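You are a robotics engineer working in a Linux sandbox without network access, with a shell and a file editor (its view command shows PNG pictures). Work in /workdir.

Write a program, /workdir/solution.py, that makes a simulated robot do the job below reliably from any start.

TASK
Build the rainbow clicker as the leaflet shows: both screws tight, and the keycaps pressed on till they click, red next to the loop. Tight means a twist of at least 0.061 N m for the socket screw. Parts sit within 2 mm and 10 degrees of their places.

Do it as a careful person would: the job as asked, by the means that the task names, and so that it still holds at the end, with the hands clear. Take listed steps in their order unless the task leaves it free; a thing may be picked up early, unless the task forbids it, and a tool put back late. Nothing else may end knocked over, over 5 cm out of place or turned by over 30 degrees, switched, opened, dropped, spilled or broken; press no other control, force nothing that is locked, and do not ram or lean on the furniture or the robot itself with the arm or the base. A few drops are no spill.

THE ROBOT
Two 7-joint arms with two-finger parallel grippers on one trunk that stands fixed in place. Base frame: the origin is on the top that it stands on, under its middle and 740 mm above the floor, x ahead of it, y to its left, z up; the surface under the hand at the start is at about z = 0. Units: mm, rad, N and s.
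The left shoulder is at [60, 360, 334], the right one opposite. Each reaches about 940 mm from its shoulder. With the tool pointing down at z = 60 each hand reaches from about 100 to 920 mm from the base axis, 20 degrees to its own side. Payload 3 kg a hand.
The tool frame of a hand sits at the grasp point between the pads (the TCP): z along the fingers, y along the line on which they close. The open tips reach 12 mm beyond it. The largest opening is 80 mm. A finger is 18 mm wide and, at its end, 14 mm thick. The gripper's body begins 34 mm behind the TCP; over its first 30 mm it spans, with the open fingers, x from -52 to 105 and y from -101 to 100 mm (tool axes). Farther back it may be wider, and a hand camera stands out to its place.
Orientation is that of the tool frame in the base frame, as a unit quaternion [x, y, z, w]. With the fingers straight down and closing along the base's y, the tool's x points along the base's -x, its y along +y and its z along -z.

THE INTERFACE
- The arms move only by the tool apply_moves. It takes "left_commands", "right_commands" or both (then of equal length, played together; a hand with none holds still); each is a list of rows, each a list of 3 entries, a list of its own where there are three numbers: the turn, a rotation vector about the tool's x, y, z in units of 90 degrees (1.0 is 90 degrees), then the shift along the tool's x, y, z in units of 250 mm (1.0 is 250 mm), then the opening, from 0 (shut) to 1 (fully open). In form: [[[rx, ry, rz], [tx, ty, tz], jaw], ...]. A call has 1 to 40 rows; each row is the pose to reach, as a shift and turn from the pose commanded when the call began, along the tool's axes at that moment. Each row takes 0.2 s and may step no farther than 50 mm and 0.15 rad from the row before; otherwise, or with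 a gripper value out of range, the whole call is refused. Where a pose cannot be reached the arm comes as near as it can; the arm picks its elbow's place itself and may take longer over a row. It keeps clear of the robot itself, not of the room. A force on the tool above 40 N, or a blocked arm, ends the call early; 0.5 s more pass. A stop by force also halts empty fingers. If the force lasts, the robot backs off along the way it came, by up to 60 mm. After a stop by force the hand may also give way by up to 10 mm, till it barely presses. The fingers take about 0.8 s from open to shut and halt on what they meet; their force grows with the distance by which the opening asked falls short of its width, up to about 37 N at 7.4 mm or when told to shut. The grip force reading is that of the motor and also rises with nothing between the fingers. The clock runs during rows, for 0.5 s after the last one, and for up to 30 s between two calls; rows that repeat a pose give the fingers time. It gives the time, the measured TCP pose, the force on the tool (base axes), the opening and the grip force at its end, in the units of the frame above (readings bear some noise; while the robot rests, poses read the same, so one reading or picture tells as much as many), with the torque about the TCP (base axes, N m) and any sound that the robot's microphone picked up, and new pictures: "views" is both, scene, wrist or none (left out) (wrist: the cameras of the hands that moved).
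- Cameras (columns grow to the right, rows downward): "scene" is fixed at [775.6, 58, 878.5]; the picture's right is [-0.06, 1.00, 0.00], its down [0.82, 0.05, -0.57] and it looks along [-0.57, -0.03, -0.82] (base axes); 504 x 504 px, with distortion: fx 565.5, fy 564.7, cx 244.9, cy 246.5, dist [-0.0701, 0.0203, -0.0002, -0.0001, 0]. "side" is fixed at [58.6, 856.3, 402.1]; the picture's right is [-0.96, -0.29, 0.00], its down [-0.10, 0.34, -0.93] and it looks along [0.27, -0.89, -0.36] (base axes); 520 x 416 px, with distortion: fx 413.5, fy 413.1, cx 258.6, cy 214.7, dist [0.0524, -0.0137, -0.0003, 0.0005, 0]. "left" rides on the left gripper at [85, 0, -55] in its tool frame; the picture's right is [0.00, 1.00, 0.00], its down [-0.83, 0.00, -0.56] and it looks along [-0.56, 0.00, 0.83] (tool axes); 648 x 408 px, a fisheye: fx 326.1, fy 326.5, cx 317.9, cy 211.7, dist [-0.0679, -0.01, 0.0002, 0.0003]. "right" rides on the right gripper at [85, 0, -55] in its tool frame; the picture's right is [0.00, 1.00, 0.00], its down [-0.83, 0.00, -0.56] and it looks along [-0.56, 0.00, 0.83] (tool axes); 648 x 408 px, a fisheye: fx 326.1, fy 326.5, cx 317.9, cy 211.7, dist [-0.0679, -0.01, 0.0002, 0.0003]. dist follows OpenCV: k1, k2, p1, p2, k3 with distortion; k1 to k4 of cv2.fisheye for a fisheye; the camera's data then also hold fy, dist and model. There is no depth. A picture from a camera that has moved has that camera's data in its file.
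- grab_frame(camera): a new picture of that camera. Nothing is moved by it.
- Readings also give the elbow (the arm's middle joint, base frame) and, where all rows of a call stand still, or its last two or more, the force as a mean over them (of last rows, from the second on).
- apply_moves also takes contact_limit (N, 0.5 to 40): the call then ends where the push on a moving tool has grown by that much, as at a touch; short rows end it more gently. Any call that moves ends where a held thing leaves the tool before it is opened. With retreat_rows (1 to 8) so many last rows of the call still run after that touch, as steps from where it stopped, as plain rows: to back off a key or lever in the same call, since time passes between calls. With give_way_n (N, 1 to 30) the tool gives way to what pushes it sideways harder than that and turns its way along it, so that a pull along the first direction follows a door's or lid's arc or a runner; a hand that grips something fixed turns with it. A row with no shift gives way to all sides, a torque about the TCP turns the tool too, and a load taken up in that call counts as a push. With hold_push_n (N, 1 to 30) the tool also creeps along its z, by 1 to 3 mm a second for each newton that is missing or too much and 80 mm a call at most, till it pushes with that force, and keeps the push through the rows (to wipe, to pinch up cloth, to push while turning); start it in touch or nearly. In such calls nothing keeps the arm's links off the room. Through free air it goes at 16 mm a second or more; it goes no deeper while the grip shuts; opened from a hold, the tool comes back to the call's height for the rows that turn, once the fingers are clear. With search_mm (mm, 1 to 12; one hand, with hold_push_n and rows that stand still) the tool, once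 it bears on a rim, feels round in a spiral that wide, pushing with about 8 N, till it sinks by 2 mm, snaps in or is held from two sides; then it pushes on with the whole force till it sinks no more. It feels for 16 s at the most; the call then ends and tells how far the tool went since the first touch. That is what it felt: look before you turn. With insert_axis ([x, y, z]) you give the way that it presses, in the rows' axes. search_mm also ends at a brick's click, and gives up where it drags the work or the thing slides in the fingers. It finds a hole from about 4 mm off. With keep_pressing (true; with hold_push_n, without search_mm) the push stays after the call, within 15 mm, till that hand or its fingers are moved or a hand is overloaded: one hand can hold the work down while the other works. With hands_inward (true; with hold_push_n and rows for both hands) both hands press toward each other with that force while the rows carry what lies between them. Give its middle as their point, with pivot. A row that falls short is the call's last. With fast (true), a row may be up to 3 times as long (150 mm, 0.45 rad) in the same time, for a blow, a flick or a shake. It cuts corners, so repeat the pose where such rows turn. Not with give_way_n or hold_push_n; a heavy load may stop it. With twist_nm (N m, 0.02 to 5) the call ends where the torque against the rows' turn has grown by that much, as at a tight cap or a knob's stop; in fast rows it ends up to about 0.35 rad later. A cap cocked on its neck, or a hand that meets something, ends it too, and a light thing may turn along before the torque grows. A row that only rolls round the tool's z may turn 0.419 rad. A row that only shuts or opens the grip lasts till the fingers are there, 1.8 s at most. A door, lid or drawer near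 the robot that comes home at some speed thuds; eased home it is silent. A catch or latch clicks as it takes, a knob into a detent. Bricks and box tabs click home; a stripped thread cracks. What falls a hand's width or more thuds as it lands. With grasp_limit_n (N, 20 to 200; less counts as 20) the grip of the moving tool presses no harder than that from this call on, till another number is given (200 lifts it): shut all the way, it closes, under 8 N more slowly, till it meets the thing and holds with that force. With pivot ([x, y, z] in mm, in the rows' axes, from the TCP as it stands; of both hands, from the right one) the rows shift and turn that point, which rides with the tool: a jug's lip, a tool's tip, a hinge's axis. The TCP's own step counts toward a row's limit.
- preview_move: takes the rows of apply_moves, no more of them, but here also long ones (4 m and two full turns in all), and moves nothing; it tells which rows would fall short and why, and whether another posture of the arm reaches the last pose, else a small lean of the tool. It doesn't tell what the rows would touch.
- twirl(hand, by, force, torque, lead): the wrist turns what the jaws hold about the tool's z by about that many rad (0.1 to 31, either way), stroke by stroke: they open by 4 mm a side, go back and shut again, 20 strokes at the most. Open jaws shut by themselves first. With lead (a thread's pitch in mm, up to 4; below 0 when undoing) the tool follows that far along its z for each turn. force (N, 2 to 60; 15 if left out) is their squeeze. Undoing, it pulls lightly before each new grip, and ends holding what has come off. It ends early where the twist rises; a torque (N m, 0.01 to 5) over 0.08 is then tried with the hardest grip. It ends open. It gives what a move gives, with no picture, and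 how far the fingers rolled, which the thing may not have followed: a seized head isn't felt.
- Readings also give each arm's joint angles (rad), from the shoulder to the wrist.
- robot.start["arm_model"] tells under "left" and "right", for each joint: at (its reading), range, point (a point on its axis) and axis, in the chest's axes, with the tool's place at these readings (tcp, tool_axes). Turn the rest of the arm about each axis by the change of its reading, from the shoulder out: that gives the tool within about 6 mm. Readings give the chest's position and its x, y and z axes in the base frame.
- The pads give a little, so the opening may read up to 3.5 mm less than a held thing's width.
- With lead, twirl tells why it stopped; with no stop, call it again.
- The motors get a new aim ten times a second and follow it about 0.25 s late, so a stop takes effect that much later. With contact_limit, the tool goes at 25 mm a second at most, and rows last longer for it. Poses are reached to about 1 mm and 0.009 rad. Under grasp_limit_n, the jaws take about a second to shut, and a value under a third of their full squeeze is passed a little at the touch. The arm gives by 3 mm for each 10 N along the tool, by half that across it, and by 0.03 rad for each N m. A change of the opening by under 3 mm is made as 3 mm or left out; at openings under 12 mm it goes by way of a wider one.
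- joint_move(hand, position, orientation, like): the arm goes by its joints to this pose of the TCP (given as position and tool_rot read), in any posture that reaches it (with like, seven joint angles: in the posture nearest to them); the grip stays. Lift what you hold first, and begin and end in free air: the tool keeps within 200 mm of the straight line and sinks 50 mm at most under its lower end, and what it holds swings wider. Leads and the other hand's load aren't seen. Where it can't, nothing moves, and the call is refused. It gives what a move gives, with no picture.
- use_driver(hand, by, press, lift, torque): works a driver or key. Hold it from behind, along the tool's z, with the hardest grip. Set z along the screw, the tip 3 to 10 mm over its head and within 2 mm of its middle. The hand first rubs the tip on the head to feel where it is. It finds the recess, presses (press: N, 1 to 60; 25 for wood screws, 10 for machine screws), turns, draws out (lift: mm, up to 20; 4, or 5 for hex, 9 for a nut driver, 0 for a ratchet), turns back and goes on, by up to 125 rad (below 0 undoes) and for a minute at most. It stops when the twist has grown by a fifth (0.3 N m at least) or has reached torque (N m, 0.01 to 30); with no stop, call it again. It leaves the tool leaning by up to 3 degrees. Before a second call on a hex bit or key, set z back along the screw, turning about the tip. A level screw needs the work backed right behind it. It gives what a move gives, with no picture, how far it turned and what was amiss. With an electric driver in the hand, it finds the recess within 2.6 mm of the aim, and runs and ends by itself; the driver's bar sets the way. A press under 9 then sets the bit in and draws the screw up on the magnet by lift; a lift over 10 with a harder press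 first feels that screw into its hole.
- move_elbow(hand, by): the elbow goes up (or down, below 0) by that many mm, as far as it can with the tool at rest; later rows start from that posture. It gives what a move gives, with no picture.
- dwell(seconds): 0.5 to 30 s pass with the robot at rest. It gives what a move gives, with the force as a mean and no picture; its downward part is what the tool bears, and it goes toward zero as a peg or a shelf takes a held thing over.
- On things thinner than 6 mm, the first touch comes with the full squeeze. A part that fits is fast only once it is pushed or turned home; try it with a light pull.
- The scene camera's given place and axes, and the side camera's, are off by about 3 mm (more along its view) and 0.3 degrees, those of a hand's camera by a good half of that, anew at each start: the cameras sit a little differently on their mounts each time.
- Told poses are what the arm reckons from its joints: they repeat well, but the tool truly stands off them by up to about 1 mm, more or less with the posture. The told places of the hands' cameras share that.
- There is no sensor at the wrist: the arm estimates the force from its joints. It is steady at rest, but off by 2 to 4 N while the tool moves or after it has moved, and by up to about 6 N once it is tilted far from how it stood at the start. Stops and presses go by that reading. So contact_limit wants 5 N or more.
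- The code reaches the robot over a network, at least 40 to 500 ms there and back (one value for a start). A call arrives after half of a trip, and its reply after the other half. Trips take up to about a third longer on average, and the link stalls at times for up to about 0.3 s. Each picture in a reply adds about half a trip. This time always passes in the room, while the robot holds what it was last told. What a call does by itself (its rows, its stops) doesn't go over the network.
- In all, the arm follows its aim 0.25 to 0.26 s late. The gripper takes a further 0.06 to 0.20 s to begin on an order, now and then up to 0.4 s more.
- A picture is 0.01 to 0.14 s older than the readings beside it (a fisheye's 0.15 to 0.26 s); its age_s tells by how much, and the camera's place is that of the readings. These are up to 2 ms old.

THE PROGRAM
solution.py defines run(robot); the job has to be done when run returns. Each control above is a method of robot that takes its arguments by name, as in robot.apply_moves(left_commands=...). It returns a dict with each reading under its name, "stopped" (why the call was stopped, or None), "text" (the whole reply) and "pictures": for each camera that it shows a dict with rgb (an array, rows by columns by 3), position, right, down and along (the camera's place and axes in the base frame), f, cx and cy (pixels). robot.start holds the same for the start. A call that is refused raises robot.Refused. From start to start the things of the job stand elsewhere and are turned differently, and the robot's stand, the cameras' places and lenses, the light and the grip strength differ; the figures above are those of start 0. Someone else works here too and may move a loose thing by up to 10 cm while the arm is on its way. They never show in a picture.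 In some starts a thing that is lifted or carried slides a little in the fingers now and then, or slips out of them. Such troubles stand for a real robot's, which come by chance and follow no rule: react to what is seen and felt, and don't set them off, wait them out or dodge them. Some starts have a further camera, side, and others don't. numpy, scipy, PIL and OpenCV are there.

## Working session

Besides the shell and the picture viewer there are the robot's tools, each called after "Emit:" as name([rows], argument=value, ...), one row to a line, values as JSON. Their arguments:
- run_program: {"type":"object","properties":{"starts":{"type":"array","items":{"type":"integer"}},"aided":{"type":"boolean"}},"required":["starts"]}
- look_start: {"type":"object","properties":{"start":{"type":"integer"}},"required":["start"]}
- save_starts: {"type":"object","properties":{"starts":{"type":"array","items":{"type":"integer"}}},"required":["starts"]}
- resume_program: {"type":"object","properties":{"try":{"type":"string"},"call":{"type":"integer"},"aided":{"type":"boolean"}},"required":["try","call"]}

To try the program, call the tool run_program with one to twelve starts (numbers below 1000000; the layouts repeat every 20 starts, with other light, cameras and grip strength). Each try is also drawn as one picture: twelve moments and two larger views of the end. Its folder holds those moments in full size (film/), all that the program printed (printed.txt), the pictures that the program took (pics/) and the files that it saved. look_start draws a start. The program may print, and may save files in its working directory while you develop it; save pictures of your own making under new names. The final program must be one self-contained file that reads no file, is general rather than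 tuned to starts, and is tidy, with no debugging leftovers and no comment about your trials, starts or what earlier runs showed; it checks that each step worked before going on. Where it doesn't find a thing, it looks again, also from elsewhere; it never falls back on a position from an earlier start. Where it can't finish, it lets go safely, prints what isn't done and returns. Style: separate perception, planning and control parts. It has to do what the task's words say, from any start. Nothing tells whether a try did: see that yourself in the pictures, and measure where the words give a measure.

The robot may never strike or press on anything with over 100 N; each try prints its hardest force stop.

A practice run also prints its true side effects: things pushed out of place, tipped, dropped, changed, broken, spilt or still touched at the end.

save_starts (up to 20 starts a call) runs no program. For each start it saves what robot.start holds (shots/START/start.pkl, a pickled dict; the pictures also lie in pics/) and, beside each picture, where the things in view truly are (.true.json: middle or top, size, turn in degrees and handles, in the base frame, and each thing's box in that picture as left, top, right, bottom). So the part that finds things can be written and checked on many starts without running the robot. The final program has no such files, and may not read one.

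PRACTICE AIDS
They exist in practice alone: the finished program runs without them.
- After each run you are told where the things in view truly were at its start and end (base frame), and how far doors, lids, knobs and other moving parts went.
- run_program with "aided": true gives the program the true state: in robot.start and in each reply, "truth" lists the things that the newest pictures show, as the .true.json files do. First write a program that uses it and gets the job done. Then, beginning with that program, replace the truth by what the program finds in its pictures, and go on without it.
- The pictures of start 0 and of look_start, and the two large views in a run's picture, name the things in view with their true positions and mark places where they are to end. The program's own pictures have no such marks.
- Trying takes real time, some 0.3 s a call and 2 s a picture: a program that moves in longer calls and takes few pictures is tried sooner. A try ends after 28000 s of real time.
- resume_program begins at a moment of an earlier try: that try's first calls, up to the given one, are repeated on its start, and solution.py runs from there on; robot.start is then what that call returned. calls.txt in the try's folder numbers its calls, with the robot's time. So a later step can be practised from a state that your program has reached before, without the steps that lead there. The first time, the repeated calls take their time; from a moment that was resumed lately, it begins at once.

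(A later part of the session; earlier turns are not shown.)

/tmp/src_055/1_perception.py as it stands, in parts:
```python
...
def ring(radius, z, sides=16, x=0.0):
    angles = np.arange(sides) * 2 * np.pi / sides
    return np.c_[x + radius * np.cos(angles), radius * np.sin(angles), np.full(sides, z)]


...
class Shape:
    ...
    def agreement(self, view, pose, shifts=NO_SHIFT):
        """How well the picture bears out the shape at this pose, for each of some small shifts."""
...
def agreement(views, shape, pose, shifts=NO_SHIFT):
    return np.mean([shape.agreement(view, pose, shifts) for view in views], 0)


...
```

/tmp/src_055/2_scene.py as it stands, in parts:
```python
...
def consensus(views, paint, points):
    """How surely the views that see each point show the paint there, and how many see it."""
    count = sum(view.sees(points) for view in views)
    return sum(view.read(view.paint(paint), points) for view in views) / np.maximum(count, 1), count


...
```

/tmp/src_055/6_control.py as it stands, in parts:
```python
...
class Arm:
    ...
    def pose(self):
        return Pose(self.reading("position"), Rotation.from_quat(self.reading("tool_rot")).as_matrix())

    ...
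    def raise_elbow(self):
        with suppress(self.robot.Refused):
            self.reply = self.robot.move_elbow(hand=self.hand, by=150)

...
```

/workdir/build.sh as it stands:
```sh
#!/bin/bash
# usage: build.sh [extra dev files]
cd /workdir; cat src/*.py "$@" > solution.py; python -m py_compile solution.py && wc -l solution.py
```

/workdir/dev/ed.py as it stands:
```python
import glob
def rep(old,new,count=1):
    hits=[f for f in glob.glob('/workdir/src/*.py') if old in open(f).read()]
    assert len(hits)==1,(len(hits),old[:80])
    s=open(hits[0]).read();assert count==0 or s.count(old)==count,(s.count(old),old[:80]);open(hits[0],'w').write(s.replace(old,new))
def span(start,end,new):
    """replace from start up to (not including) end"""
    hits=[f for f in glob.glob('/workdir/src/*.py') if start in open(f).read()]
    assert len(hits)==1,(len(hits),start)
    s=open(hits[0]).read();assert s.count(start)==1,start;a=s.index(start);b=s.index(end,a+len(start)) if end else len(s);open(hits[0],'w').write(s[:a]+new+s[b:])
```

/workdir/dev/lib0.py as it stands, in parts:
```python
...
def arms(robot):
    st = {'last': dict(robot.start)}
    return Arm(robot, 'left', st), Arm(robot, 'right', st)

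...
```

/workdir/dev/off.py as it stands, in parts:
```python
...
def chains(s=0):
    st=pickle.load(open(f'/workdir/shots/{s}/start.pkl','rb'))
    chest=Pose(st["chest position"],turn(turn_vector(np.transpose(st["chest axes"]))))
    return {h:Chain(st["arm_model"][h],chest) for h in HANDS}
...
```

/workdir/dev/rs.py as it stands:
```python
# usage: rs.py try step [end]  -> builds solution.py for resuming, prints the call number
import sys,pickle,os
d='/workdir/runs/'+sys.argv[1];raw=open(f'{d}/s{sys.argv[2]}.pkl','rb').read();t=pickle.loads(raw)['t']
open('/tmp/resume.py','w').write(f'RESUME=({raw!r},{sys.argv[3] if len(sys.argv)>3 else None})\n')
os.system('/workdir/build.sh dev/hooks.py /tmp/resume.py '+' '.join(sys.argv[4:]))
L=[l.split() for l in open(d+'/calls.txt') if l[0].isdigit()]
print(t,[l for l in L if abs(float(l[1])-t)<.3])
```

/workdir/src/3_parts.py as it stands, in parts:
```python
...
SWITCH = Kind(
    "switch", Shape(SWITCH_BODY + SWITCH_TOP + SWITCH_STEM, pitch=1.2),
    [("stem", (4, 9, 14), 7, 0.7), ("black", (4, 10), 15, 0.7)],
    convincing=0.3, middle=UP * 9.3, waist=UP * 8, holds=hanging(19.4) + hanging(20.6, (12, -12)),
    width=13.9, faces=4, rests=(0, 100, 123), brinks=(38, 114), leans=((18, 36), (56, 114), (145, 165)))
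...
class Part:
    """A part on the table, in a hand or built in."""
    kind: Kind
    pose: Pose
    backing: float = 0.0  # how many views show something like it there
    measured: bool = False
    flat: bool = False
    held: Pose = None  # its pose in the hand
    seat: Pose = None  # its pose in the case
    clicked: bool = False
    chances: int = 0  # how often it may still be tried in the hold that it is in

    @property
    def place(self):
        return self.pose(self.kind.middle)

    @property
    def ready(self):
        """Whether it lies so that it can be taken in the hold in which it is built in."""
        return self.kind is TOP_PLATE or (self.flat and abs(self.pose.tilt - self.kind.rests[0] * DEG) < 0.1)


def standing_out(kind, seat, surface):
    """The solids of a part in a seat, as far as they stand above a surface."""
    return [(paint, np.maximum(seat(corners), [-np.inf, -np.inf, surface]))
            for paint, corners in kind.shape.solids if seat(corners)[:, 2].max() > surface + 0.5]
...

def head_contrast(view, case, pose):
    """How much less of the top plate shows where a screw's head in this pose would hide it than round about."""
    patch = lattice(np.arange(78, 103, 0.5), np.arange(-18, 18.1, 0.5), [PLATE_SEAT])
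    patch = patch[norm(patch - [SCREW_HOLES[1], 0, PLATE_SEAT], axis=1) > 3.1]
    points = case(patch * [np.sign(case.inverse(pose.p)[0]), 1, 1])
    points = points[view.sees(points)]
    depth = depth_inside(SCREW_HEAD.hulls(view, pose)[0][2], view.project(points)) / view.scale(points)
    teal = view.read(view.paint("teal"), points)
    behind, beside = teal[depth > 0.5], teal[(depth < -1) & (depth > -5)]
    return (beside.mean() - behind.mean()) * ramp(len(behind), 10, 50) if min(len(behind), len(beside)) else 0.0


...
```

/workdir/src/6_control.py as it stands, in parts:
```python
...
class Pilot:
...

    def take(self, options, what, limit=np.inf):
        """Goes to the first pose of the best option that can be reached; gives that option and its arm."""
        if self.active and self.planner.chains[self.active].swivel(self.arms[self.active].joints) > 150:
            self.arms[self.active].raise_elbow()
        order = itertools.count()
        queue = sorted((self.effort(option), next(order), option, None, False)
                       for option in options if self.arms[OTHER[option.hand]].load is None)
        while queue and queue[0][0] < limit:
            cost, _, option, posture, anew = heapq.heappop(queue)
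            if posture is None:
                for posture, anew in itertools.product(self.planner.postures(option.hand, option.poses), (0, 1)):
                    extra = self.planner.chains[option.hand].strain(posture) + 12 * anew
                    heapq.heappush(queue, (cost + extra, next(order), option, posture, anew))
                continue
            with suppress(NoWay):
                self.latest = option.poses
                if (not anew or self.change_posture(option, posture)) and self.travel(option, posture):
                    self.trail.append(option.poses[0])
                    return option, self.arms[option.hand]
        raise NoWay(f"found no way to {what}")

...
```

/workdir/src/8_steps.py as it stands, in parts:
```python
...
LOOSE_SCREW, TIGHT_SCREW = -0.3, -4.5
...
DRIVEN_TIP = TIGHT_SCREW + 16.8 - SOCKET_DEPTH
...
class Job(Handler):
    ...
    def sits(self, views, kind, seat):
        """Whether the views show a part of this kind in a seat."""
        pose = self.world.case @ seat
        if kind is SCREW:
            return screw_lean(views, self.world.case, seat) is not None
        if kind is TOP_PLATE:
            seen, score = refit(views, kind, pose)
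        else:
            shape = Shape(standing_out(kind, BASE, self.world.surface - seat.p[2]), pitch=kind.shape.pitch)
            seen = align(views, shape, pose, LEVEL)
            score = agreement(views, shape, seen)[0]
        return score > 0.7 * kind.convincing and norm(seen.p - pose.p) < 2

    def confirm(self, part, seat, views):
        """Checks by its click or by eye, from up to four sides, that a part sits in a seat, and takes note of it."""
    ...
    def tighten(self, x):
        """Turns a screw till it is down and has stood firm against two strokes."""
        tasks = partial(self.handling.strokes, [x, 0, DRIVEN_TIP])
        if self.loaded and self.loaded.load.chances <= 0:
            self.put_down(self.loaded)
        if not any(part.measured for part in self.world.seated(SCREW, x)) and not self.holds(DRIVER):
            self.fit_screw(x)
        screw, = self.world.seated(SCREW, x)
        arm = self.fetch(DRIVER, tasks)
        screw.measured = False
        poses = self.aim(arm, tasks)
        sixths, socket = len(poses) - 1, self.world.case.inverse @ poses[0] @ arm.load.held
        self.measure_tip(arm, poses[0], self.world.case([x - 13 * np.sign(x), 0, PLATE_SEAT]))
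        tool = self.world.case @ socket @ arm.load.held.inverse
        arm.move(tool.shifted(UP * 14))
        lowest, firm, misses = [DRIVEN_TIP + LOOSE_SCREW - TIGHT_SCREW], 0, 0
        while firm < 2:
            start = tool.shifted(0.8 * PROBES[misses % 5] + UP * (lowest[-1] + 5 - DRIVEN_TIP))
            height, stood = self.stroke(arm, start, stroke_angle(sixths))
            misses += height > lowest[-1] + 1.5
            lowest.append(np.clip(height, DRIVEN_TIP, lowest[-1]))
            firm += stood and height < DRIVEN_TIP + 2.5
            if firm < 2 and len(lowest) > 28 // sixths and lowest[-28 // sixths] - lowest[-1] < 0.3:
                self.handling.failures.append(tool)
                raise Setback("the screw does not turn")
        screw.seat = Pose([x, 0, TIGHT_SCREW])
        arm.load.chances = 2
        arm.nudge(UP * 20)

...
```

```bash
cd /workdir && cat > /tmp/e.py <<'EOF'
import sys; sys.path.insert(0,'dev')
from ed import *
rep('''    def take(self, options, what, limit=np.inf):
        """Goes to the first pose of the best option that can be reached; gives that option and its arm."""
        if self.active and self.planner.chains[self.active].swivel(self.arms[self.active].joints) > 150:
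            self.arms[self.active].raise_elbow()
''','''    @property
    def swivel(self):
        """How far the elbow of the arm that is out has swung aside."""
        return self.planner.chains[self.active].swivel(self.arms[self.active].joints) if self.active else 0.0

    def mind_elbow(self, most_swivel=150):
        if self.swivel > most_swivel:
            self.arms[self.active].raise_elbow()

    def take(self, options, what, limit=np.inf):
        """Goes to the first pose of the best option that can be reached; gives that option and its arm."""
        self.mind_elbow()
''')
rep('''        lowest, firm, misses = [DRIVEN_TIP + LOOSE_SCREW - TIGHT_SCREW], 0, 0
        while firm < 2:
''','''        lowest, firm, misses, swivel = [DRIVEN_TIP + LOOSE_SCREW - TIGHT_SCREW], 0, 0, self.pilot.swivel
        while firm < 2:
            self.pilot.mind_elbow(swivel + 20)
''')
rep('''            score = agreement(views, shape, seen)[0]
        return score > 0.7''','''            score = agreement(views, shape, seen)[0]
        if kind is SWITCH and not stem_shows(views, seen):
            return False
        return score > 0.7''')
rep('''def head_contrast(view, case, pose):''','''def stem_shows(views, pose):
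    """Whether the stem of a switch in this pose is to be seen. An empty pocket looks much like the rest of one."""
    return consensus(views, "stem", pose(ring(2, 15.4)))[0].mean() > 0.4


def head_contrast(view, case, pose):''')
EOF
python /tmp/e.py && awk 'length>120' src/*.py; python dev/rs.py 055_start193 11 13
```

```text
3042 solution.py
1340.0 [['780', '1340.0', 's', 'apply_moves']]
```

Emit:
resume_program(try="055_start193", call=780, aided=true)

```text
start 193: the program ran to its end; ended at 2087 s after 455 calls; force stops 0; side effects: none; picture: runs/056_start193/film.png
truly, at the start (base frame, mm): key switch middle [254.0, 100.0, 3.0], turned -123.0 degrees; key switch middle [283.0, 136.0, 3.0], turned 168.0 degrees; key switch middle [68.0, -97.0, 3.0], turned 9.0 degrees; key switch middle [389.0, -191.0, 11.0], turned -88.0 degrees; key switch middle [422.0, -253.0, 11.0], turned -126.0 degrees; key switch middle [104.0, 112.0, 3.0], turned 23.0 degrees; top plate middle [333.0, -187.0, 13.0], turned -89.0 degrees; keycap middle [310.0, -387.0, 8.0], turned -79.0 degrees; keycap middle [177.0, -413.0, 5.0], turned -103.0 degrees; keycap middle [310.0, -342.0, 8.0], turned -86.0 degrees; keycap middle [221.0, -332.0, 8.0], turned -23.0 degrees; keycap middle [311.0, -432.0, 8.0], turned -72.0 degrees; keycap middle [270.0, -387.0, 8.0], turned 110.0 degrees; socket screw middle [450.0, -6.0, -3.0], turned -40.0 degrees; socket screw middle [410.0, -94.0, 5.0], turned -110.0 degrees; clicker leaflet middle [583.0, -151.0, 126.0], turned -93.0 degrees
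truly, at the end (base frame, mm): key switch middle [285.0, -123.0, 22.0], turned 179.0 degrees; key switch middle [284.0, -175.0, 22.0], turned 179.0 degrees; key switch middle [284.0, -201.0, 22.0], turned -1.0 degrees; key switch middle [285.0, -149.0, 22.0], turned 179.0 degrees; key switch middle [283.0, -253.0, 22.0], turned 179.0 degrees; key switch middle [47.0, 163.0, 3.0], turned 25.0 degrees; top plate middle [284.0, -188.0, 22.0], turned -91.0 degrees; keycap middle [345.0, -390.0, 8.0], turned -81.0 degrees; keycap middle [184.0, -414.0, 0.0], turned -109.0 degrees; keycap middle [346.0, -345.0, 8.0], turned -88.0 degrees; keycap middle [258.0, -332.0, 8.0], turned -24.0 degrees; keycap middle [344.0, -435.0, 8.0], turned -74.0 degrees; keycap middle [305.0, -389.0, 8.0], turned 109.0 degrees; socket screw middle [286.0, -95.0, 25.0], turned 47.0 degrees; socket screw middle [282.0, -283.0, 21.0], turned 137.0 degrees; hex screwdriver middle [417.0, -426.0, 54.0], turned -91.0 degrees
The clicker is built.
```

```bash
cd /workdir && grep -v "fit_standing" runs/056_start193/log.txt | cut -c1-200 | head -120
```

```text
1339.7 STEP 11 tighten 94.0 real 929
1339.7    elbow [-0.43 -1.54  1.56  2.77  1.6   1.54  2.07] [-0.43 -1.54  1.56  2.77  1.6   1.54  2.07]
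1339.7    preview no right [ 416.12 -424.45   86.01] y89.3 t179.2 11 row 1: robot's body; short by 7.0 mm and 0.0 rad; another posture o
1356.0    change True 16s
1357.4   take reach the holder right c-9 [ 416.12 -424.45   86.01] y89.3 t179.2 [-0.2 -0.2  0.   2.8  0.   0.5  1.4] cpu0.3
1358.5     fit_driver v0 (array([0., 0., 0.]), array([0., 0., 0.]), 'TRUE [-0.2 -0.5  1.6] y-90.0 t0')
1358.5     stow v0 d [-0.29  0.1  -0.  ] [ 0.  -0.  -0.1] ag0.36 es0.89 
1363.6     press 5.49 went 5.9 to 117.97 [0.2 0.2 0.3] 23.4
1367.0     press 24.59 went 24.1 to 93.87 [1.8 0.1 0.4] 23.4
1369.5     press 12 went 11.3 to 82.57 [1.  0.2 2.9] 23.4
1375.0   take see the screwdriver right c3 [ 416.02 -444.4   131.62] y90.0 t180.0 [-0.2 -0.1 -0.   2.8 -0.   0.4  1.3] cpu0.1
1379.1   take see the screwdriver right c3 [ 433.34 -414.4   131.62] y-150.0 t180.0 [-0.  -0.1 -0.1  2.8 -0.   0.4 -0.7] cpu0.1
1384.8   take take the screwdriver right c195 [ 419.09 -423.67   86.57] y-31.1 t140.0 [-0.   0.2 -0.2  2.4  0.2  1.3 -3. ] cpu0.1
1394.9     grip 23.4 [ 1.4  0.2 -1.3] 34.9
1404.9   take bring the screwdriver to its place right c65 [ 282.88 -280.95  111.24] y-54.0 t141.6 [ 0.4 -0.2  0.2  2.9 -0.4  1.  -3.5] cpu1.3
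1405.9     fit_driver v4 (array([ 0.7 , -0.42,  0.  ]), array([ 0.3, -0.5,  0. ]), 'TRUE [0.  0.5 0.1] y15.0 t0')
1405.9     fit_case v4 [ 1.15 -0.01  0.46] ag0.17 es0.81
1410.5     press 6.5 went 6.5 to 110.77 [-0.4  0.4  0.9] 23.4
1413.2     press 6.5 went 2.6 to 108.17 [0.1 0.1 5. ] 23.4
1416.6     fit_case v5 [-0.23  0.53 -0.42] ag0.30 es0.82
1416.6     tip [53.24  0.42 66.03] -> [52.68  0.32 66.31]
1424.5     spin [94.1 -0.2 15.2] 17.7 -> [93.7  0.2 11.1] [ 1.  2. -1.] tw 0.05 0.29 by 2.25 STOP
1427.0     spin [93.7  0.2 11.1] -0.8 -> [94.3  1.3 10.6] [ 2. -0. -1.] tw 0.29 0.08 by 0.43 
1429.8    elbow [-0.39 -0.24  1.06  2.89 -0.26  0.94 -3.64] [-0.09 -0.16  0.72  2.88 -0.38  0.97 -3.54]
1435.3 SETBACK the key misses the screw v5
1436.3     grip 23.4 [1.4 0.6 1.3] 35.2
1451.3    change True 14s
1452.8   take bring the screwdriver to its place right c65 [ 283.46 -281.89  111.1 ] y-53.8 t141.5 [ 0.8 -0.2 -0.2  2.9 -0.5  1.1 -3.4] cpu1.6
1453.8     fit_driver v6 (array([-0.62,  0.34, -0.  ]), array([-0.2,  0.4,  0. ]), 'TRUE [ 0.1 -0.2 -0.8] y15.0 t0')
1453.8     fit_case v6 [ 1.21 -0.41  0.69] ag0.18 es0.77
1458.3     press 6.5 went 6.4 to 110.37 [-0.6  0.6 -0.5] 23.4
1461.2     press 6.5 went 2.3 to 108.07 [-1.1  1.3  5.5] 23.4
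1464.6     fit_case v7 [-0.05  0.52 -0.21] ag0.28 es0.73
1464.6     tip [52.19 -0.02 66.69] -> [52.08  0.18 66.65]
1469.0 SETBACK the key misses the screw v7
1470.0     grip 23.4 [1.5 0.  1.1] 34.9
1476.6   take reach the holder right c-9 [ 416.15 -424.13   86.21] y-30.6 t142.0 [ 0.4  0.2 -0.7  2.4  0.3  1.3 -3.1] cpu0.0
1477.6     fit_driver v8 (array([0.74, 0.11, 0.  ]), array([ 0.5, -0.2, -0. ]), 'TRUE [-0.7  0.2 -0.2] y-91.0 t0')
1477.6     stow v8 d [ 0.14  0.04 -0.  ] [ 0.   0.  -6.1] ag0.70 es0.86 
1485.7     press 5.09 went 5.0 to 118.67 [ 1.4 -0.5 -1.5] 23.4
1489.1     press 25.09 went 24.4 to 94.27 [ 1.1 -0.2 -1.3] 23.4
1492.7     press 12 went 9.6 to 84.67 [ 2.3 -1.6  2.8] 23.4
1500.2   take see the screw right c0 [ 323.14 -260.61   64.94] y-150.0 t150.0 [ 1.   0.2 -0.6  2.7  0.1  0.8 -0.2] cpu0.3
1505.9   take see the screw right c42 [ 343.03 -244.17  121.39] y-30.0 t165.0 [ 1.  -0.2 -0.8  2.9  0.1  0.6 -2.4] cpu1.3
1506.9     fit_case v10 [-0.37 -0.35  0.05] ag0.65 es0.79
1506.9     screw_lean [9, 10] [ 5.41 -4.98 -0.  ] TRUE [ 3.  -3.4  2.3] y-107.0 t36
1521.6    change True 15s
1523.1   take straighten the screw right c-44 [ 284.05 -282.65   41.61] y-90.2 t180.0 [ 0.9  0.3 -0.7  2.7 -2.5 -0.3  1.1] cpu1.5
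1531.0     grip 7.0 [ 0.5 -0.2  0.4] 34.9
1549.7    change True 16s
1552.0   take see the screw right c0 [ 322.86 -260.24   64.94] y-150.0 t150.0 [ 0.4  0.1  0.   2.7 -0.1  0.8 -0.1] cpu4.8
1557.7   take see the screw right c41 [ 342.76 -243.8   121.39] y-30.0 t165.0 [ 0.4 -0.2 -0.1  2.9  0.3  0.6 -2.6] cpu1.4
1558.7     fit_case v12 [-0.78 -0.48 -0.45] ag0.66 es0.78
1558.7     screw_lean [11, 12] [ 0.01 -0.23  0.  ] TRUE [ 0.2 -1.1  0.3] y-117.0 t0
1569.1   take see the screwdriver right c3 [ 425.15 -407.04  131.62] y-120.0 t180.0 [-0.1 -0.1 -0.1  2.8 -0.   0.4 -1.2] cpu0.3
1573.2   take see the screwdriver right c3 [ 425.15 -441.69  131.62] y120.0 t180.0 [-0.3 -0.1  0.   2.8  0.   0.4  0.8] cpu0.1
1585.8   take take the screwdriver left c94 [ 414.45 -422.26   86.56] y148.7 t157.8 [ 0.9  1.3  0.6  0.8 -0.9  1.   0.9] cpu0.1
1597.6     grip 23.4 [2.2 1.  1.6] 34.9
1603.9   take bring the screwdriver to its place left c43 [ 282.94 -282.01  111.67] y-54.0 t159.9 [ 0.6  0.7  0.7  1.9 -1.1  0.6  1.2] cpu0.7
1604.9     fit_driver v16 (array([ 0.51, -0.44, -0.  ]), array([-0.1,  0.4,  0. ]), 'TRUE [-0.  -0.7 -0.5] y-105.0 t1')
1604.9     fit_case v16 [-0.52 -0.12 -0.16] ag0.50 es0.85
1609.5     press 6.5 went 6.4 to 110.97 [1.7 0.3 1.7] 23.4
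1612.3     press 6.5 went 2.4 to 108.57 [ 0.7 -0.1  1.6] 23.4
1615.7     fit_case v17 [ 0.02  0.01 -0.08] ag0.60 es0.85
1615.7     tip [29.56  0.44 79.97] -> [30.03  0.44 79.61]
1623.4     spin [94.   0.6 15.7] 13.6 -> [95.7  1.3 15.4] [ 2. -1. 10.] tw -0.01 0.05 by 3.29 
1636.3     spin [93.2 -0.1 15.9] 8.5 -> [94.4  1.2 13.7] [ 1. -1.  5.] tw 0.06 0.06 by 3.3 
1645.0     spin [94.1  0.2 13.7] 7.2 -> [94.2  0.1 13.3] [ 1. -1.  6.] tw -0.06 0.08 by 3.3 
1655.1     spin [94.3  0.7 12.9] 5.4 -> [93.9  0.5 12.7] [ 1. -1.  6.] tw 0.0 0.14 by 3.29 
1665.9     spin [94.2  0.6 12.6] 4.4 -> [93.9  1.3 12.3] [2. 0. 5.] tw 0.08 0.16 by 3.3 
1674.8     spin [93.8  0.6 12.5] 7.7 -> [93.7  0.4 12.1] [4. 1. 5.] tw -0.06 0.21 by 3.3 
1683.9     spin [93.8  0.3 12.2] 6.5 -> [93.9  0.3 11.8] [3. 0. 6.] tw -0.06 0.08 by 3.3 
1696.9     spin [94.1  0.2 11.9] 5.1 -> [93.6  0.9 11.5] [0. 1. 5.] tw -0.02 0.11 by 3.3 
1709.9     spin [93.8  0.6 11.4] 6.8 -> [93.6  1.2 11.2] [1. 1. 3.] tw -0.06 0.19 by 3.3 
1722.6     spin [94.2  1.2 11.1] 6.3 -> [93.6  1.1 11. ] [ 2. -0.  3.] tw -0.01 0.14 by 3.29 
1731.6     spin [94.1  1.2 10.8] 4.4 -> [93.6  1.1 10.5] [ 3. -1.  3.] tw -0.06 0.17 by 3.3 
1740.4     spin [94.4  0.6 10.6] 6.1 -> [93.7  0.4 10.2] [ 0. -0.  7.] tw 0.0 0.05 by 3.3 
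1749.7     spin [94.5  0.7 10.1] 4.4 -> [93.8 -0.2 10.1] [1. 1. 4.] tw -0.15 0.13 by 2.1 STOP
1751.0     spin [93.8 -0.2 10.1] 3.9 -> [93.9 -0.3 10.1] [2. 0. 1.] tw 0.13 0.05 by 0.12 STOP
1762.7     spin [94.2  0.4 10. ] 6.6 -> [94.   0.6  9.9] [ 0.  2. -1.] tw -0.01 0.07 by 0.45 STOP
1764.2     spin [94.   0.6  9.9] -0.8 -> [94.2  0.3 10. ] [1. 2. 1.] tw 0.07 -0.05 by 0.19 STOP
1768.9 STEP 12 return_driver  real 1396
1771.6   take reach the holder left c91 [ 416.12 -423.92   86.71] y89.4 t159.2 [ 1.   1.2  0.3  0.8 -0.1  0.9 -0.5] cpu0.0
1772.6     fit_driver v18 (array([0., 0., 0.]), array([0., 0., 0.]), 'TRUE [-0.4  0.3 -0.7] y-150.0 t0')
1772.6     stow v18 d [-0.06  0.13 -0.  ] [ 0.  -0.  -0.5] ag0.34 es0.86 
1780.8     press 5.49 went 4.8 to 119.77 [2.1 0.6 1.6] 23.4
1783.4    STOP left the force on the tool changed by as much as was asked None [ 1.5  0.3 -0.1] 23.4
1783.4     press 25.69 went 0.0 to 119.77 [ 1.5  0.3 -0.1] 23.4
1791.5     press 5.49 went 4.8 to 119.77 [1.9 1.1 1.4] 23.4
1794.2    STOP left the force on the tool changed by as much as was asked None [1.5 2.9 2. ] 23.4
1794.2     press 25.69 went 0.3 to 119.47 [1.5 2.9 2. ] 23.4
1802.5     press 5.19 went 5.0 to 119.27 [-0.2  0.7  1.3] 23.4
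1805.2    STOP left the force on the tool changed by as much as was asked None [1.5 1.4 2.9] 23.4
1805.2     press 25.19 went -0.2 to 119.47 [1.5 1.4 2.9] 23.4
1813.4     press 6.29 went 6.1 to 119.27 [3.4 3.9 1.7] 23.4
1816.0    STOP left the force on the tool changed by as much as was asked None [1.9 2.5 1.1] 23.4
1816.0     press 25.19 went -0.3 to 119.57 [1.9 2.5 1.1] 23.4
1820.5     press 5.49 went 5.2 to 119.37 [2.  0.1 0.5] 23.4
1823.2    STOP left the force on the tool changed by as much as was asked None [ 2.4 -0.7  1.4] 23.4
1823.2     press 25.29 went 0.1 to 119.27 [ 2.4 -0.7  1.4] 23.4
1831.5     press 5.29 went 4.4 to 119.97 [ 1.5 -0.2  1.4] 23.4
1834.3    STOP left the force on the tool changed by as much as was asked None [1.2 0.9 1.5] 23.4
1834.3     press 25.89 went 0.7 to 119.27 [1.2 0.9 1.5] 23.4
1842.6     press 5.69 went 5.7 to 119.07 [ 2.4 -0.2 -0.4] 23.4
1845.2    STOP left the force on the tool changed by as much as was asked None [3.1 1.6 0.2] 23.4
1845.2     press 24.99 went 0.3 to 118.77 [3.1 1.6 0.2] 23.4
1852.5     press 5.59 went 5.9 to 118.77 [0.6 1.4 2.4] 23.4
1855.2    STOP left the force on the tool changed by as much as was asked None [1.2 0.3 1.8] 23.4
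1855.2     press 24.69 went 0.1 to 118.67 [1.2 0.3 1.8] 23.4
1863.4     press 4.99 went 4.4 to 119.67 [2.  0.5 1.5] 23.4
1866.2    STOP left the force on the tool changed by as much as was asked None [1.7 0.4 0.8] 23.4
1866.2     press 25.59 went 0.8 to 118.87 [1.7 0.4 0.8] 23.4
1874.5     press 5.99 went 6.4 to 118.67 [0.8 1.5 0.7] 23.4
1877.2    STOP left the force on the tool changed by as much as was asked None [1.1 1.4 2.4] 23.4
1877.2     press 24.59 went 0.1 to 118.57 [1.1 1.4 2.4] 23.4
1882.4     press 5.39 went 5.0 to 119.47 [0.3 1.8 1.4] 23.4
1885.1    STOP left the force on the tool changed by as much as was asked None [-0.2  1.3  3.7] 23.4
1885.1     press 25.39 went 1.0 to 118.47 [-0.2  1.3  3.7] 23.4
1886.1 SETBACK the screwdriver does not go in v18
1887.1     grip 23.4 [1.5 1.5 1.6] 35.3
```

```bash
cd /workdir && grep -v "fit_standing" runs/056_start193/log.txt | cut -c1-170 | tail -n +121 | grep -v "press [3-6]\.\|STOP" | head -60; grep -c "STOP.*as much as was asked" runs/05[0245]_start*/log.txt | awk -F: '$2>3'
```

```text
1889.6   take reach the holder left c91 [ 416.12 -423.92   86.71] y89.4 t159.2 [ 1.   1.2  0.3  0.8 -0.1  0.9 -0.5] cpu0.0
1890.6     fit_driver v19 (array([8.73, 0.65, 0.  ]), array([-5.3,  2.5,  0. ]), 'TRUE [0.3 0.5 0.2] y-151.0 t5')
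1890.6     stow v19 d [-0.47  0.04 -0.  ] [ 0.  -0.  -1.1] ag0.28 es0.87 
1903.0     press 24.67 went -16.1 to 134.87 [ 3.4 -0.5  0. ] 23.4
1913.7     press 25.17 went -16.2 to 135.47 [2.4 1.4 0.1] 23.4
1927.7     press 24.67 went -7.9 to 126.67 [ 3.1  0.7 -0.3] 23.4
1939.8     press 24.97 went -25.2 to 144.27 [ 1.1 -0.7 -0.3] 23.4
1951.6     press 25.77 went 2.0 to 117.87 [1.3 1.6 1.9] 23.4
1959.3     press 25.77 went 2.1 to 117.77 [1.3 0.9 3. ] 23.4
1971.0     press 24.97 went 1.5 to 117.57 [3.7 1.5 2.5] 23.4
1982.5     press 24.27 went 1.1 to 117.27 [2.4 1.  3.8] 23.4
1994.5     press 24.47 went -20.0 to 138.57 [2.1 0.6 2.7] 23.4
2006.4     press 24.87 went 2.3 to 116.67 [2.6 0.5 0.4] 23.4
2018.9     press 27.17 went 4.7 to 116.57 [2.7 0.7 3.4] 23.4
2020.1 SETBACK the screwdriver does not go in v19
2021.1     grip 23.4 [2.8 1.4 1.1] 35.2
2025.8   take reach the holder left c-9 [ 415.96 -424.01   87.16] y149.3 t153.3 [ 1.3  1.2 -0.2  0.9 -0.1  0.8  0.8] cpu0.0
2026.8     fit_driver v20 (array([ 5.77, -0.35, -0.  ]), array([-3.2,  2.1, -0. ]), 'TRUE [-1.  -0.   1.9] y-91.0 t4')
2026.8     stow v20 d [-0.19 -0.31 -0.  ] [ 0.  -0.  -3.5] ag0.34 es0.75 
2034.9     press 24.46 went 1.6 to 117.37 [ 3.4 -0.2  2.8] 23.4
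2046.3     press 25.06 went 2.0 to 117.57 [3.4 1.5 2. ] 23.4
2058.0     press 24.86 went 25.8 to 93.57 [ 2.8 -0.3  1.6] 23.4
2061.8     press 12 went 4.9 to 88.67 [ 1.5 -1.5 -1. ] 23.4
2077.5   take see the screwdriver right c2 [ 443.05 -492.27  101.2 ] y150.0 t135.0 [-0.5  0.4  0.1  2.1  0.1  1.4  0.1] cpu0.1
2081.5   take see the screwdriver right c3 [ 419.62 -446.79  131.45] y90.0 t180.0 [-0.3 -0.1  0.1  2.8  0.   0.4  1.3] cpu0.1
2082.5 STEP 13 withdraw  real 1683
runs/050_start113/log.txt:33
runs/050_start121/log.txt:7
runs/050_start123/log.txt:12
runs/052_start153/log.txt:17
runs/054_start171/log.txt:10
runs/055_start186/log.txt:5
runs/055_start193/log.txt:4
```

```bash
cd /workdir; grep -n "HOLDER" src/2_scene.py; for r in 050:113 052:153 050:123 054:171 050:121; do echo == $r; grep -v fit_standing runs/${r%:*}_start${r#*:}/log.txt | grep -A4 "reach the holder" | grep -v "press [3-6]\.\|^--" | cut -c1-190 | head -24; done
```

```text
12:HOLDER_PLACE = np.array([235.0, 135.0, 0.0])
13:HOLDER_HEIGHT = 34.0
30:HOLDER = Shape([("black", square(22, 0, 3), square(22, HOLDER_HEIGHT, 3))], [ring(2.3, HOLDER_HEIGHT)], pitch=1)
== 050:113
1518.5   take reach the holder right c-9 [ 410.11 -428.76   85.86] y148.1 t179.4 [-0.5 -0.2  0.3  2.9  0.1  0.4  0.3] cpu0.1
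1519.6     fit_driver v115 (array([0., 0., 0.]), array([0., 0., 0.]), 'TRUE [ 0.6 -1.1  1. ] y-92.0 t1')
1519.6     stow v115 d [ 0.  -0.1 -0. ] [ 0.  -0.  -5.3] ag0.26 es0.62 
1527.5     press 25.24 went 25.4 to 93.18 [-0.6 -0.1 -0.5] 23.4
1750.8 SETBACK found no way to reach the holder v120
1755.5   take lay the screwdriver down left c176 [229.49 247.17  36.63] y120.0 t136.0 [ 1.2  0.1 -0.4  2.8 -0.2  0.9 -0.1] cpu0.9
1759.5     press 4 went 4.1 to 33.48 [-0.6 -1.5 -1.7] 23.8
1774.5   take see the screwdriver right c3 [ 429.79 -428.56  131.53] y180.0 t180.0 [-0.3 -0.1  0.2  2.8  0.   0.4 -0.2] cpu0.1
1779.2   take see the screwdriver right c4 [ 477.58 -455.97   86.71] y120.0 t120.0 [-0.5  0.6  0.   2.   0.5  1.5  0.3] cpu0.1
1828.2   take reach the holder right c91 [ 411.98 -429.93   81.98] y148.1 t105.0 [-0.4  0.6  0.   2.   0.2  1.9  0.1] cpu0.1
1829.4     fit_driver v126 (array([ 7.07, -0.3 ,  0.  ]), array([-0.1, -5. , -0. ]), 'TRUE [ 2.6 -2.  -0.9] y116.0 t3')
1829.4     stow v126 d [ 1.22  0.9  -0.  ] [-0.   0.  -5.8] ag0.02 es0.66 
1837.3    STOP right the force on the tool changed by as much as was asked None [-3.8  0.2 -0.1] 25.6
1954.3   take reach the holder right c91 [ 411.98 -429.92   82.48] y147.7 t110.1 [-0.3  0.5  0.   2.   0.2  1.8  0.1] cpu0.0
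1955.5     fit_driver v127 (array([-4.11, -0.1 , -0.  ]), array([-0. ,  2.9, -0. ]), 'TRUE [ 1.6 -2.1 -0.8] y116.0 t8')
1955.5     stow v127 d [-0.16 -0.48  0.  ] [ 0.  -0.   4.6] ag-0.01 es0.46 
1962.7    STOP right the force on the tool changed by as much as was asked None [-3.  -0.3  0.5] 25.6
2060.5   take reach the holder right c91 [ 411.97 -429.92   82.44] y147.5 t107.1 [-0.3  0.6 -0.   2.   0.2  1.9  0.1] cpu0.0
2061.6     fit_driver v128 (array([-9.16,  0.08, -0.  ]), array([0.2, 6.5, 0. ]), 'TRUE [-0.6  0.1 -0.3] y116.0 t6')
2061.6     stow v128 d [ 0.26 -0.2   0.  ] [ 0.  -0.   1.5] ag0.37 es0.93 
2069.9    STOP right the force on the tool changed by as much as was asked None [-4.3  0.6  0.6] 25.6
2181.1   take reach the holder right c91 [ 411.96 -429.91   82.65] y148.2 t100.7 [-0.3  0.6 -0.   1.9  0.2  2.   0.1] cpu0.1
2182.3     fit_driver v129 (array([0.09, 0.57, 0.  ]), array([ 0.4, -0.1, -0. ]), 'TRUE [-0.6 -0.4 -0.8] y116.0 t1')
2182.3     stow v129 d [-0.5  -0.02  0.  ] [-0.  -0.  -0.6] ag0.44 es1.00 
== 052:153
1532.3   take reach the holder right c-9 [ 412.08 -427.81   87.19] y-152.0 t179.8 [ 0.4 -0.2 -0.6  2.8 -0.3  0.5 -0.5] cpu0.0
1533.3     fit_driver v120 (array([-0.88,  0.1 , -0.  ]), array([ 0.6,  0.2, -0. ]), 'TRUE [ 0.4  0.1 -0.9] y-92.0 t0')
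1533.3     stow v120 d [-0.    0.37 -0.  ] [0.  0.  1.8] ag-0.00 es0.82 
1543.0     press 24.91 went 24.8 to 90.7 [ 0.   2.4 -0.6] 23.4
1713.8   take reach the holder right c-9 [ 411.56 -428.06   90.5 ] y148.0 t179.9 [ 0.1 -0.2 -0.3  2.9 -0.2  0.5  0.5] cpu0.0
1714.9     fit_driver v128 (array([0., 0., 0.]), array([0., 0., 0.]), 'TRUE [ 0.2 -0.2 -0.1] y-92.0 t1')
1714.9     stow v128 d [-0.24 -0.16 -0.  ] [ 0.   0.  -1.8] ag0.38 es0.63 
1724.8     press 25.1 went 25.3 to 93.7 [0.2 0.6 0.1] 23.4
1952.3 SETBACK found no way to reach the holder v133
1966.6   take lay the screwdriver down left c166 [199.22 187.53  37.57] y120.0 t136.0 [ 1.   0.2 -0.1  2.8 -0.1  1.  -0. ] cpu10.9
1970.5     press 4 went 4.1 to 30.9 [0.8 0.  0.1] 23.4
1984.0   take see the screwdriver right c3 [ 431.58 -428.07  135.6 ] y180.0 t180.0 [-0.4 -0.1  0.2  2.8  0.   0.4 -0.2] cpu0.1
1988.3   take see the screwdriver right c4 [ 479.37 -455.48   90.78] y120.0 t120.0 [-0.5  0.6  0.1  2.   0.5  1.5  0.3] cpu0.1
2033.4   take reach the holder right c1 [ 411.66 -425.76   90.87] y-92.0 t105.0 [ 1.1  0.3 -0.8  2.6 -1.   1.3 -0.4] cpu0.0
2034.4     fit_driver v139 (array([ 7.19,  0.  , -0.  ]), array([-0. , -4.8,  0. ]), 'TRUE [ 1.3  2.4 -0.6] y-62.0 t1')
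2034.4     stow v139 d [-4.53 -1.57  0.  ] [ 0.  -0.  -3.5] ag-0.08 es1.00 
2044.8    STOP right the force on the tool changed by as much as was asked None [1.7 2.8 3.5] 25.8
2138.6   take reach the holder right c-7 [ 411.66 -425.77   91.33] y-92.1 t109.9 [ 1.   0.2 -0.7  2.6 -1.1  1.2 -0.4] cpu0.0
2139.6     fit_driver v140 (array([0.16, 0.52, 0.  ]), array([ 0.3, -0.1,  0. ]), 'TRUE [-0.2  2.8 -0.2] y-62.0 t6')
2139.6     stow v140 d [ 0.58 -0.14 -0.  ] [ 0.  -0.   0.8] ag0.25 es0.87 
2145.4    STOP right the force on the tool changed by as much as was asked None [2.  2.5 4.7] 25.8
== 050:123
 781.0   take reach the holder right c-9 [ 442.73 -318.37   90.34] y-144.5 t179.5 [-0.  -0.1  0.1  2.8  0.   0.5 -0.5] cpu0.0
 781.9     fit_driver v83 (array([0., 0., 0.]), array([0., 0., 0.]), 'TRUE [-0.  -0.2 -0.9] y-84.0 t1')
 781.9     stow v83 d [-0.41 -0.01 -0.  ] [ 0.  0. -0.] ag0.06 es0.87 
 790.6     press 24.86 went 24.5 to 94.52 [-1.5 -2.2  2.4] 23.4
 896.5   take reach the holder right c-9 [ 442.35 -318.65   89.62] y-144.5 t179.7 [-0.1 -0.1  0.2  2.8  0.   0.5 -0.5] cpu0.0
 897.4     fit_driver v91 (array([0., 0., 0.]), array([0., 0., 0.]), 'TRUE [-0.3  0.5 -0.7] y-84.0 t0')
 897.4     stow v91 d [-0.22  0.09 -0.  ] [ 0.   0.  -1.1] ag0.10 es0.82 
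 905.1     press 24.18 went 24.1 to 93.52 [-3.6 -1.7 -0.3] 23.4
 989.9   take reach the holder right c-9 [ 442.42 -318.6    89.72] y-144.5 t179.0 [-0.  -0.1  0.1  2.8  0.   0.5 -0.5] cpu0.0
 990.7     fit_driver v99 (array([0., 0., 0.]), array([0., 0., 0.]), 'TRUE [ 0.6 -0.8 -0.8] y-84.0 t1')
 990.7     stow v99 d [-0.22  0.01 -0.  ] [ 0.   0.  -0.6] ag0.11 es0.84 
 998.5     press 25.08 went 25.6 to 93.02 [-0.3  0.3  0.2] 23.4
1259.6   take reach the holder right c-9 [ 442.1  -317.19   85.09] y-84.5 t90.1 [ 0.2  0.5  0.4  2.3 -1.2  1.9 -0.2] cpu0.1
1260.5     fit_driver v129 (array([-18.55,   3.06,   0.  ]), array([-1.5, 13.2, -0. ]), 'TRUE [-0.2  6.   1.1] y-175.0 t17')
1260.5     stow v129 d [0. 0. 0.] [0. 0. 0.] ag0.09 es0.00 
1267.1    STOP right the force on the tool changed by as much as was asked None [0.5 0.9 3.2] 26.3
1354.0 SETBACK found no way to reach the holder v129
1370.2   take lay the screwdriver down right c154 [168.51 -65.71  12.14] y-60.0 t165.0 [ 0.4  0.2  0.7  2.8 -0.9  0.5 -0.1] cpu7.1
1373.7     press 4 went 3.9 to 5.92 [ 0.  -1.8  1.1] 25.5
1382.0   take see the screwdriver right c3 [ 452.24 -301.4   135.18] y-120.0 t180.0 [-0.  -0.   0.2  2.7  0.   0.4 -0.9] cpu0.2
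1385.6   take see the screwdriver right c3 [ 452.24 -336.04  135.18] y120.0 t180.0 [-0.1 -0.1  0.2  2.8  0.   0.4  1.1] cpu0.1
1436.7   take reach the holder right c-9 [ 441.99 -316.09   85.28] y-84.5 t104.6 [ 0.7  0.3 -0.1  2.4 -1.   1.5 -0.3] cpu0.3
1437.6     fit_driver v135 (array([-0.39,  0.28, -0.  ]), array([ 0.2,  0.3, -0. ]), 'TRUE [-0.2 -0.1 -1.9] y-174.0 t0')
1437.6     stow v135 d [-1.35  0.34 -0.  ] [-0. -0.  1.] ag0.39 es1.00 
== 054:171
1235.8   take reach the holder right c-9 [ 421.22 -223.03   88.82] y-84.0 t179.5 [ 0.7 -0.1 -0.4  2.8 -0.1  0.5 -1.2] cpu0.0
1236.6     fit_driver v116 (array([0., 0., 0.]), array([0., 0., 0.]), 'TRUE [-0.3 -0.1 -0.7] y-84.0 t0')
1236.6     stow v116 d [-0.27 -0.02 -0.  ] [ 0.   0.  -0.2] ag0.48 es0.86 
1240.1    STOP right the held thing left the tool None [-1.3 -1.8 -1.2] 0.0
== 050:121
 954.1   take reach the holder right c-9 [ 370.21 -256.4   103.68] y-92.9 t162.2 [ 0.4 -0.3 -0.1  3.   0.6  0.5 -1.8] cpu0.1
 954.9     fit_driver v107 (array([0., 0., 0.]), array([0., 0., 0.]), 'TRUE [ 0.4 -0.3 -1.6] y-93.0 t0')
 954.9     stow v107 d [-0.6   0.17 -0.  ] [-0.   0.  -0.4] ag0.63 es0.78 
 963.0     press 25.62 went 26.1 to 113.39 [-1.2 -2.3 -0.3] 22.6
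1090.1   take reach the holder right c-9 [ 370.5  -252.68   79.  ] y87.0 t89.9 [ 1.2  0.6 -0.4  2.3 -0.6  1.7 -0.4] cpu0.0
1090.9     fit_driver v128 (array([-0.36,  0.07, -0.  ]), array([0.2, 0.2, 0. ]), 'TRUE [-0.5 -0.9 -1.2] y-123.0 t0')
1090.9     stow v128 d [0. 0. 0.] [0. 0. 0.] ag-0.02 es0.00 
1098.8    STOP right the force on the tool changed by as much as was asked None [-1.   1.2 -1.2] 25.7
1432.7   take reach the holder right c-9 [ 370.46 -254.07   83.01] y-153.0 t178.8 [ 0.7 -0.3 -0.4  2.9 -0.3  0.5  0. ] cpu0.0
1433.5     fit_driver v136 (array([0., 0., 0.]), array([0., 0., 0.]), 'TRUE [0.6 0.4 0.8] y-93.0 t1')
1433.5     stow v136 d [-0.42  0.28 -0.  ] [0. 0. 4.] ag0.56 es0.75 
1441.8    STOP right the force on the tool changed by as much as was asked None [-1.7 -1.5  1.2] 23.2
1533.7   take reach the holder right c-9 [ 370.68 -249.29   78.65] y87.0 t90.0 [ 0.9  0.6 -0.1  2.3 -0.7  1.8 -0.3] cpu0.0
1534.5     fit_driver v144 (array([1.66, 0.71, 0.  ]), array([1.2, 0.6, 0. ]), 'TRUE [ 0.4 -0.4 -1.9] y-3.0 t1')
1534.5     stow v144 d [0. 0. 0.] [0. 0. 0.] ag0.17 es0.00 
1540.1    STOP right the force on the tool changed by as much as was asked None [-1.5  0.3 -0.6] 25.7
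```

```bash
cd /workdir && ./build.sh dev/hooks.py && rm -rf /tmp/src_057 && cp -r src /tmp/src_057
```

```text
3041 solution.py
```

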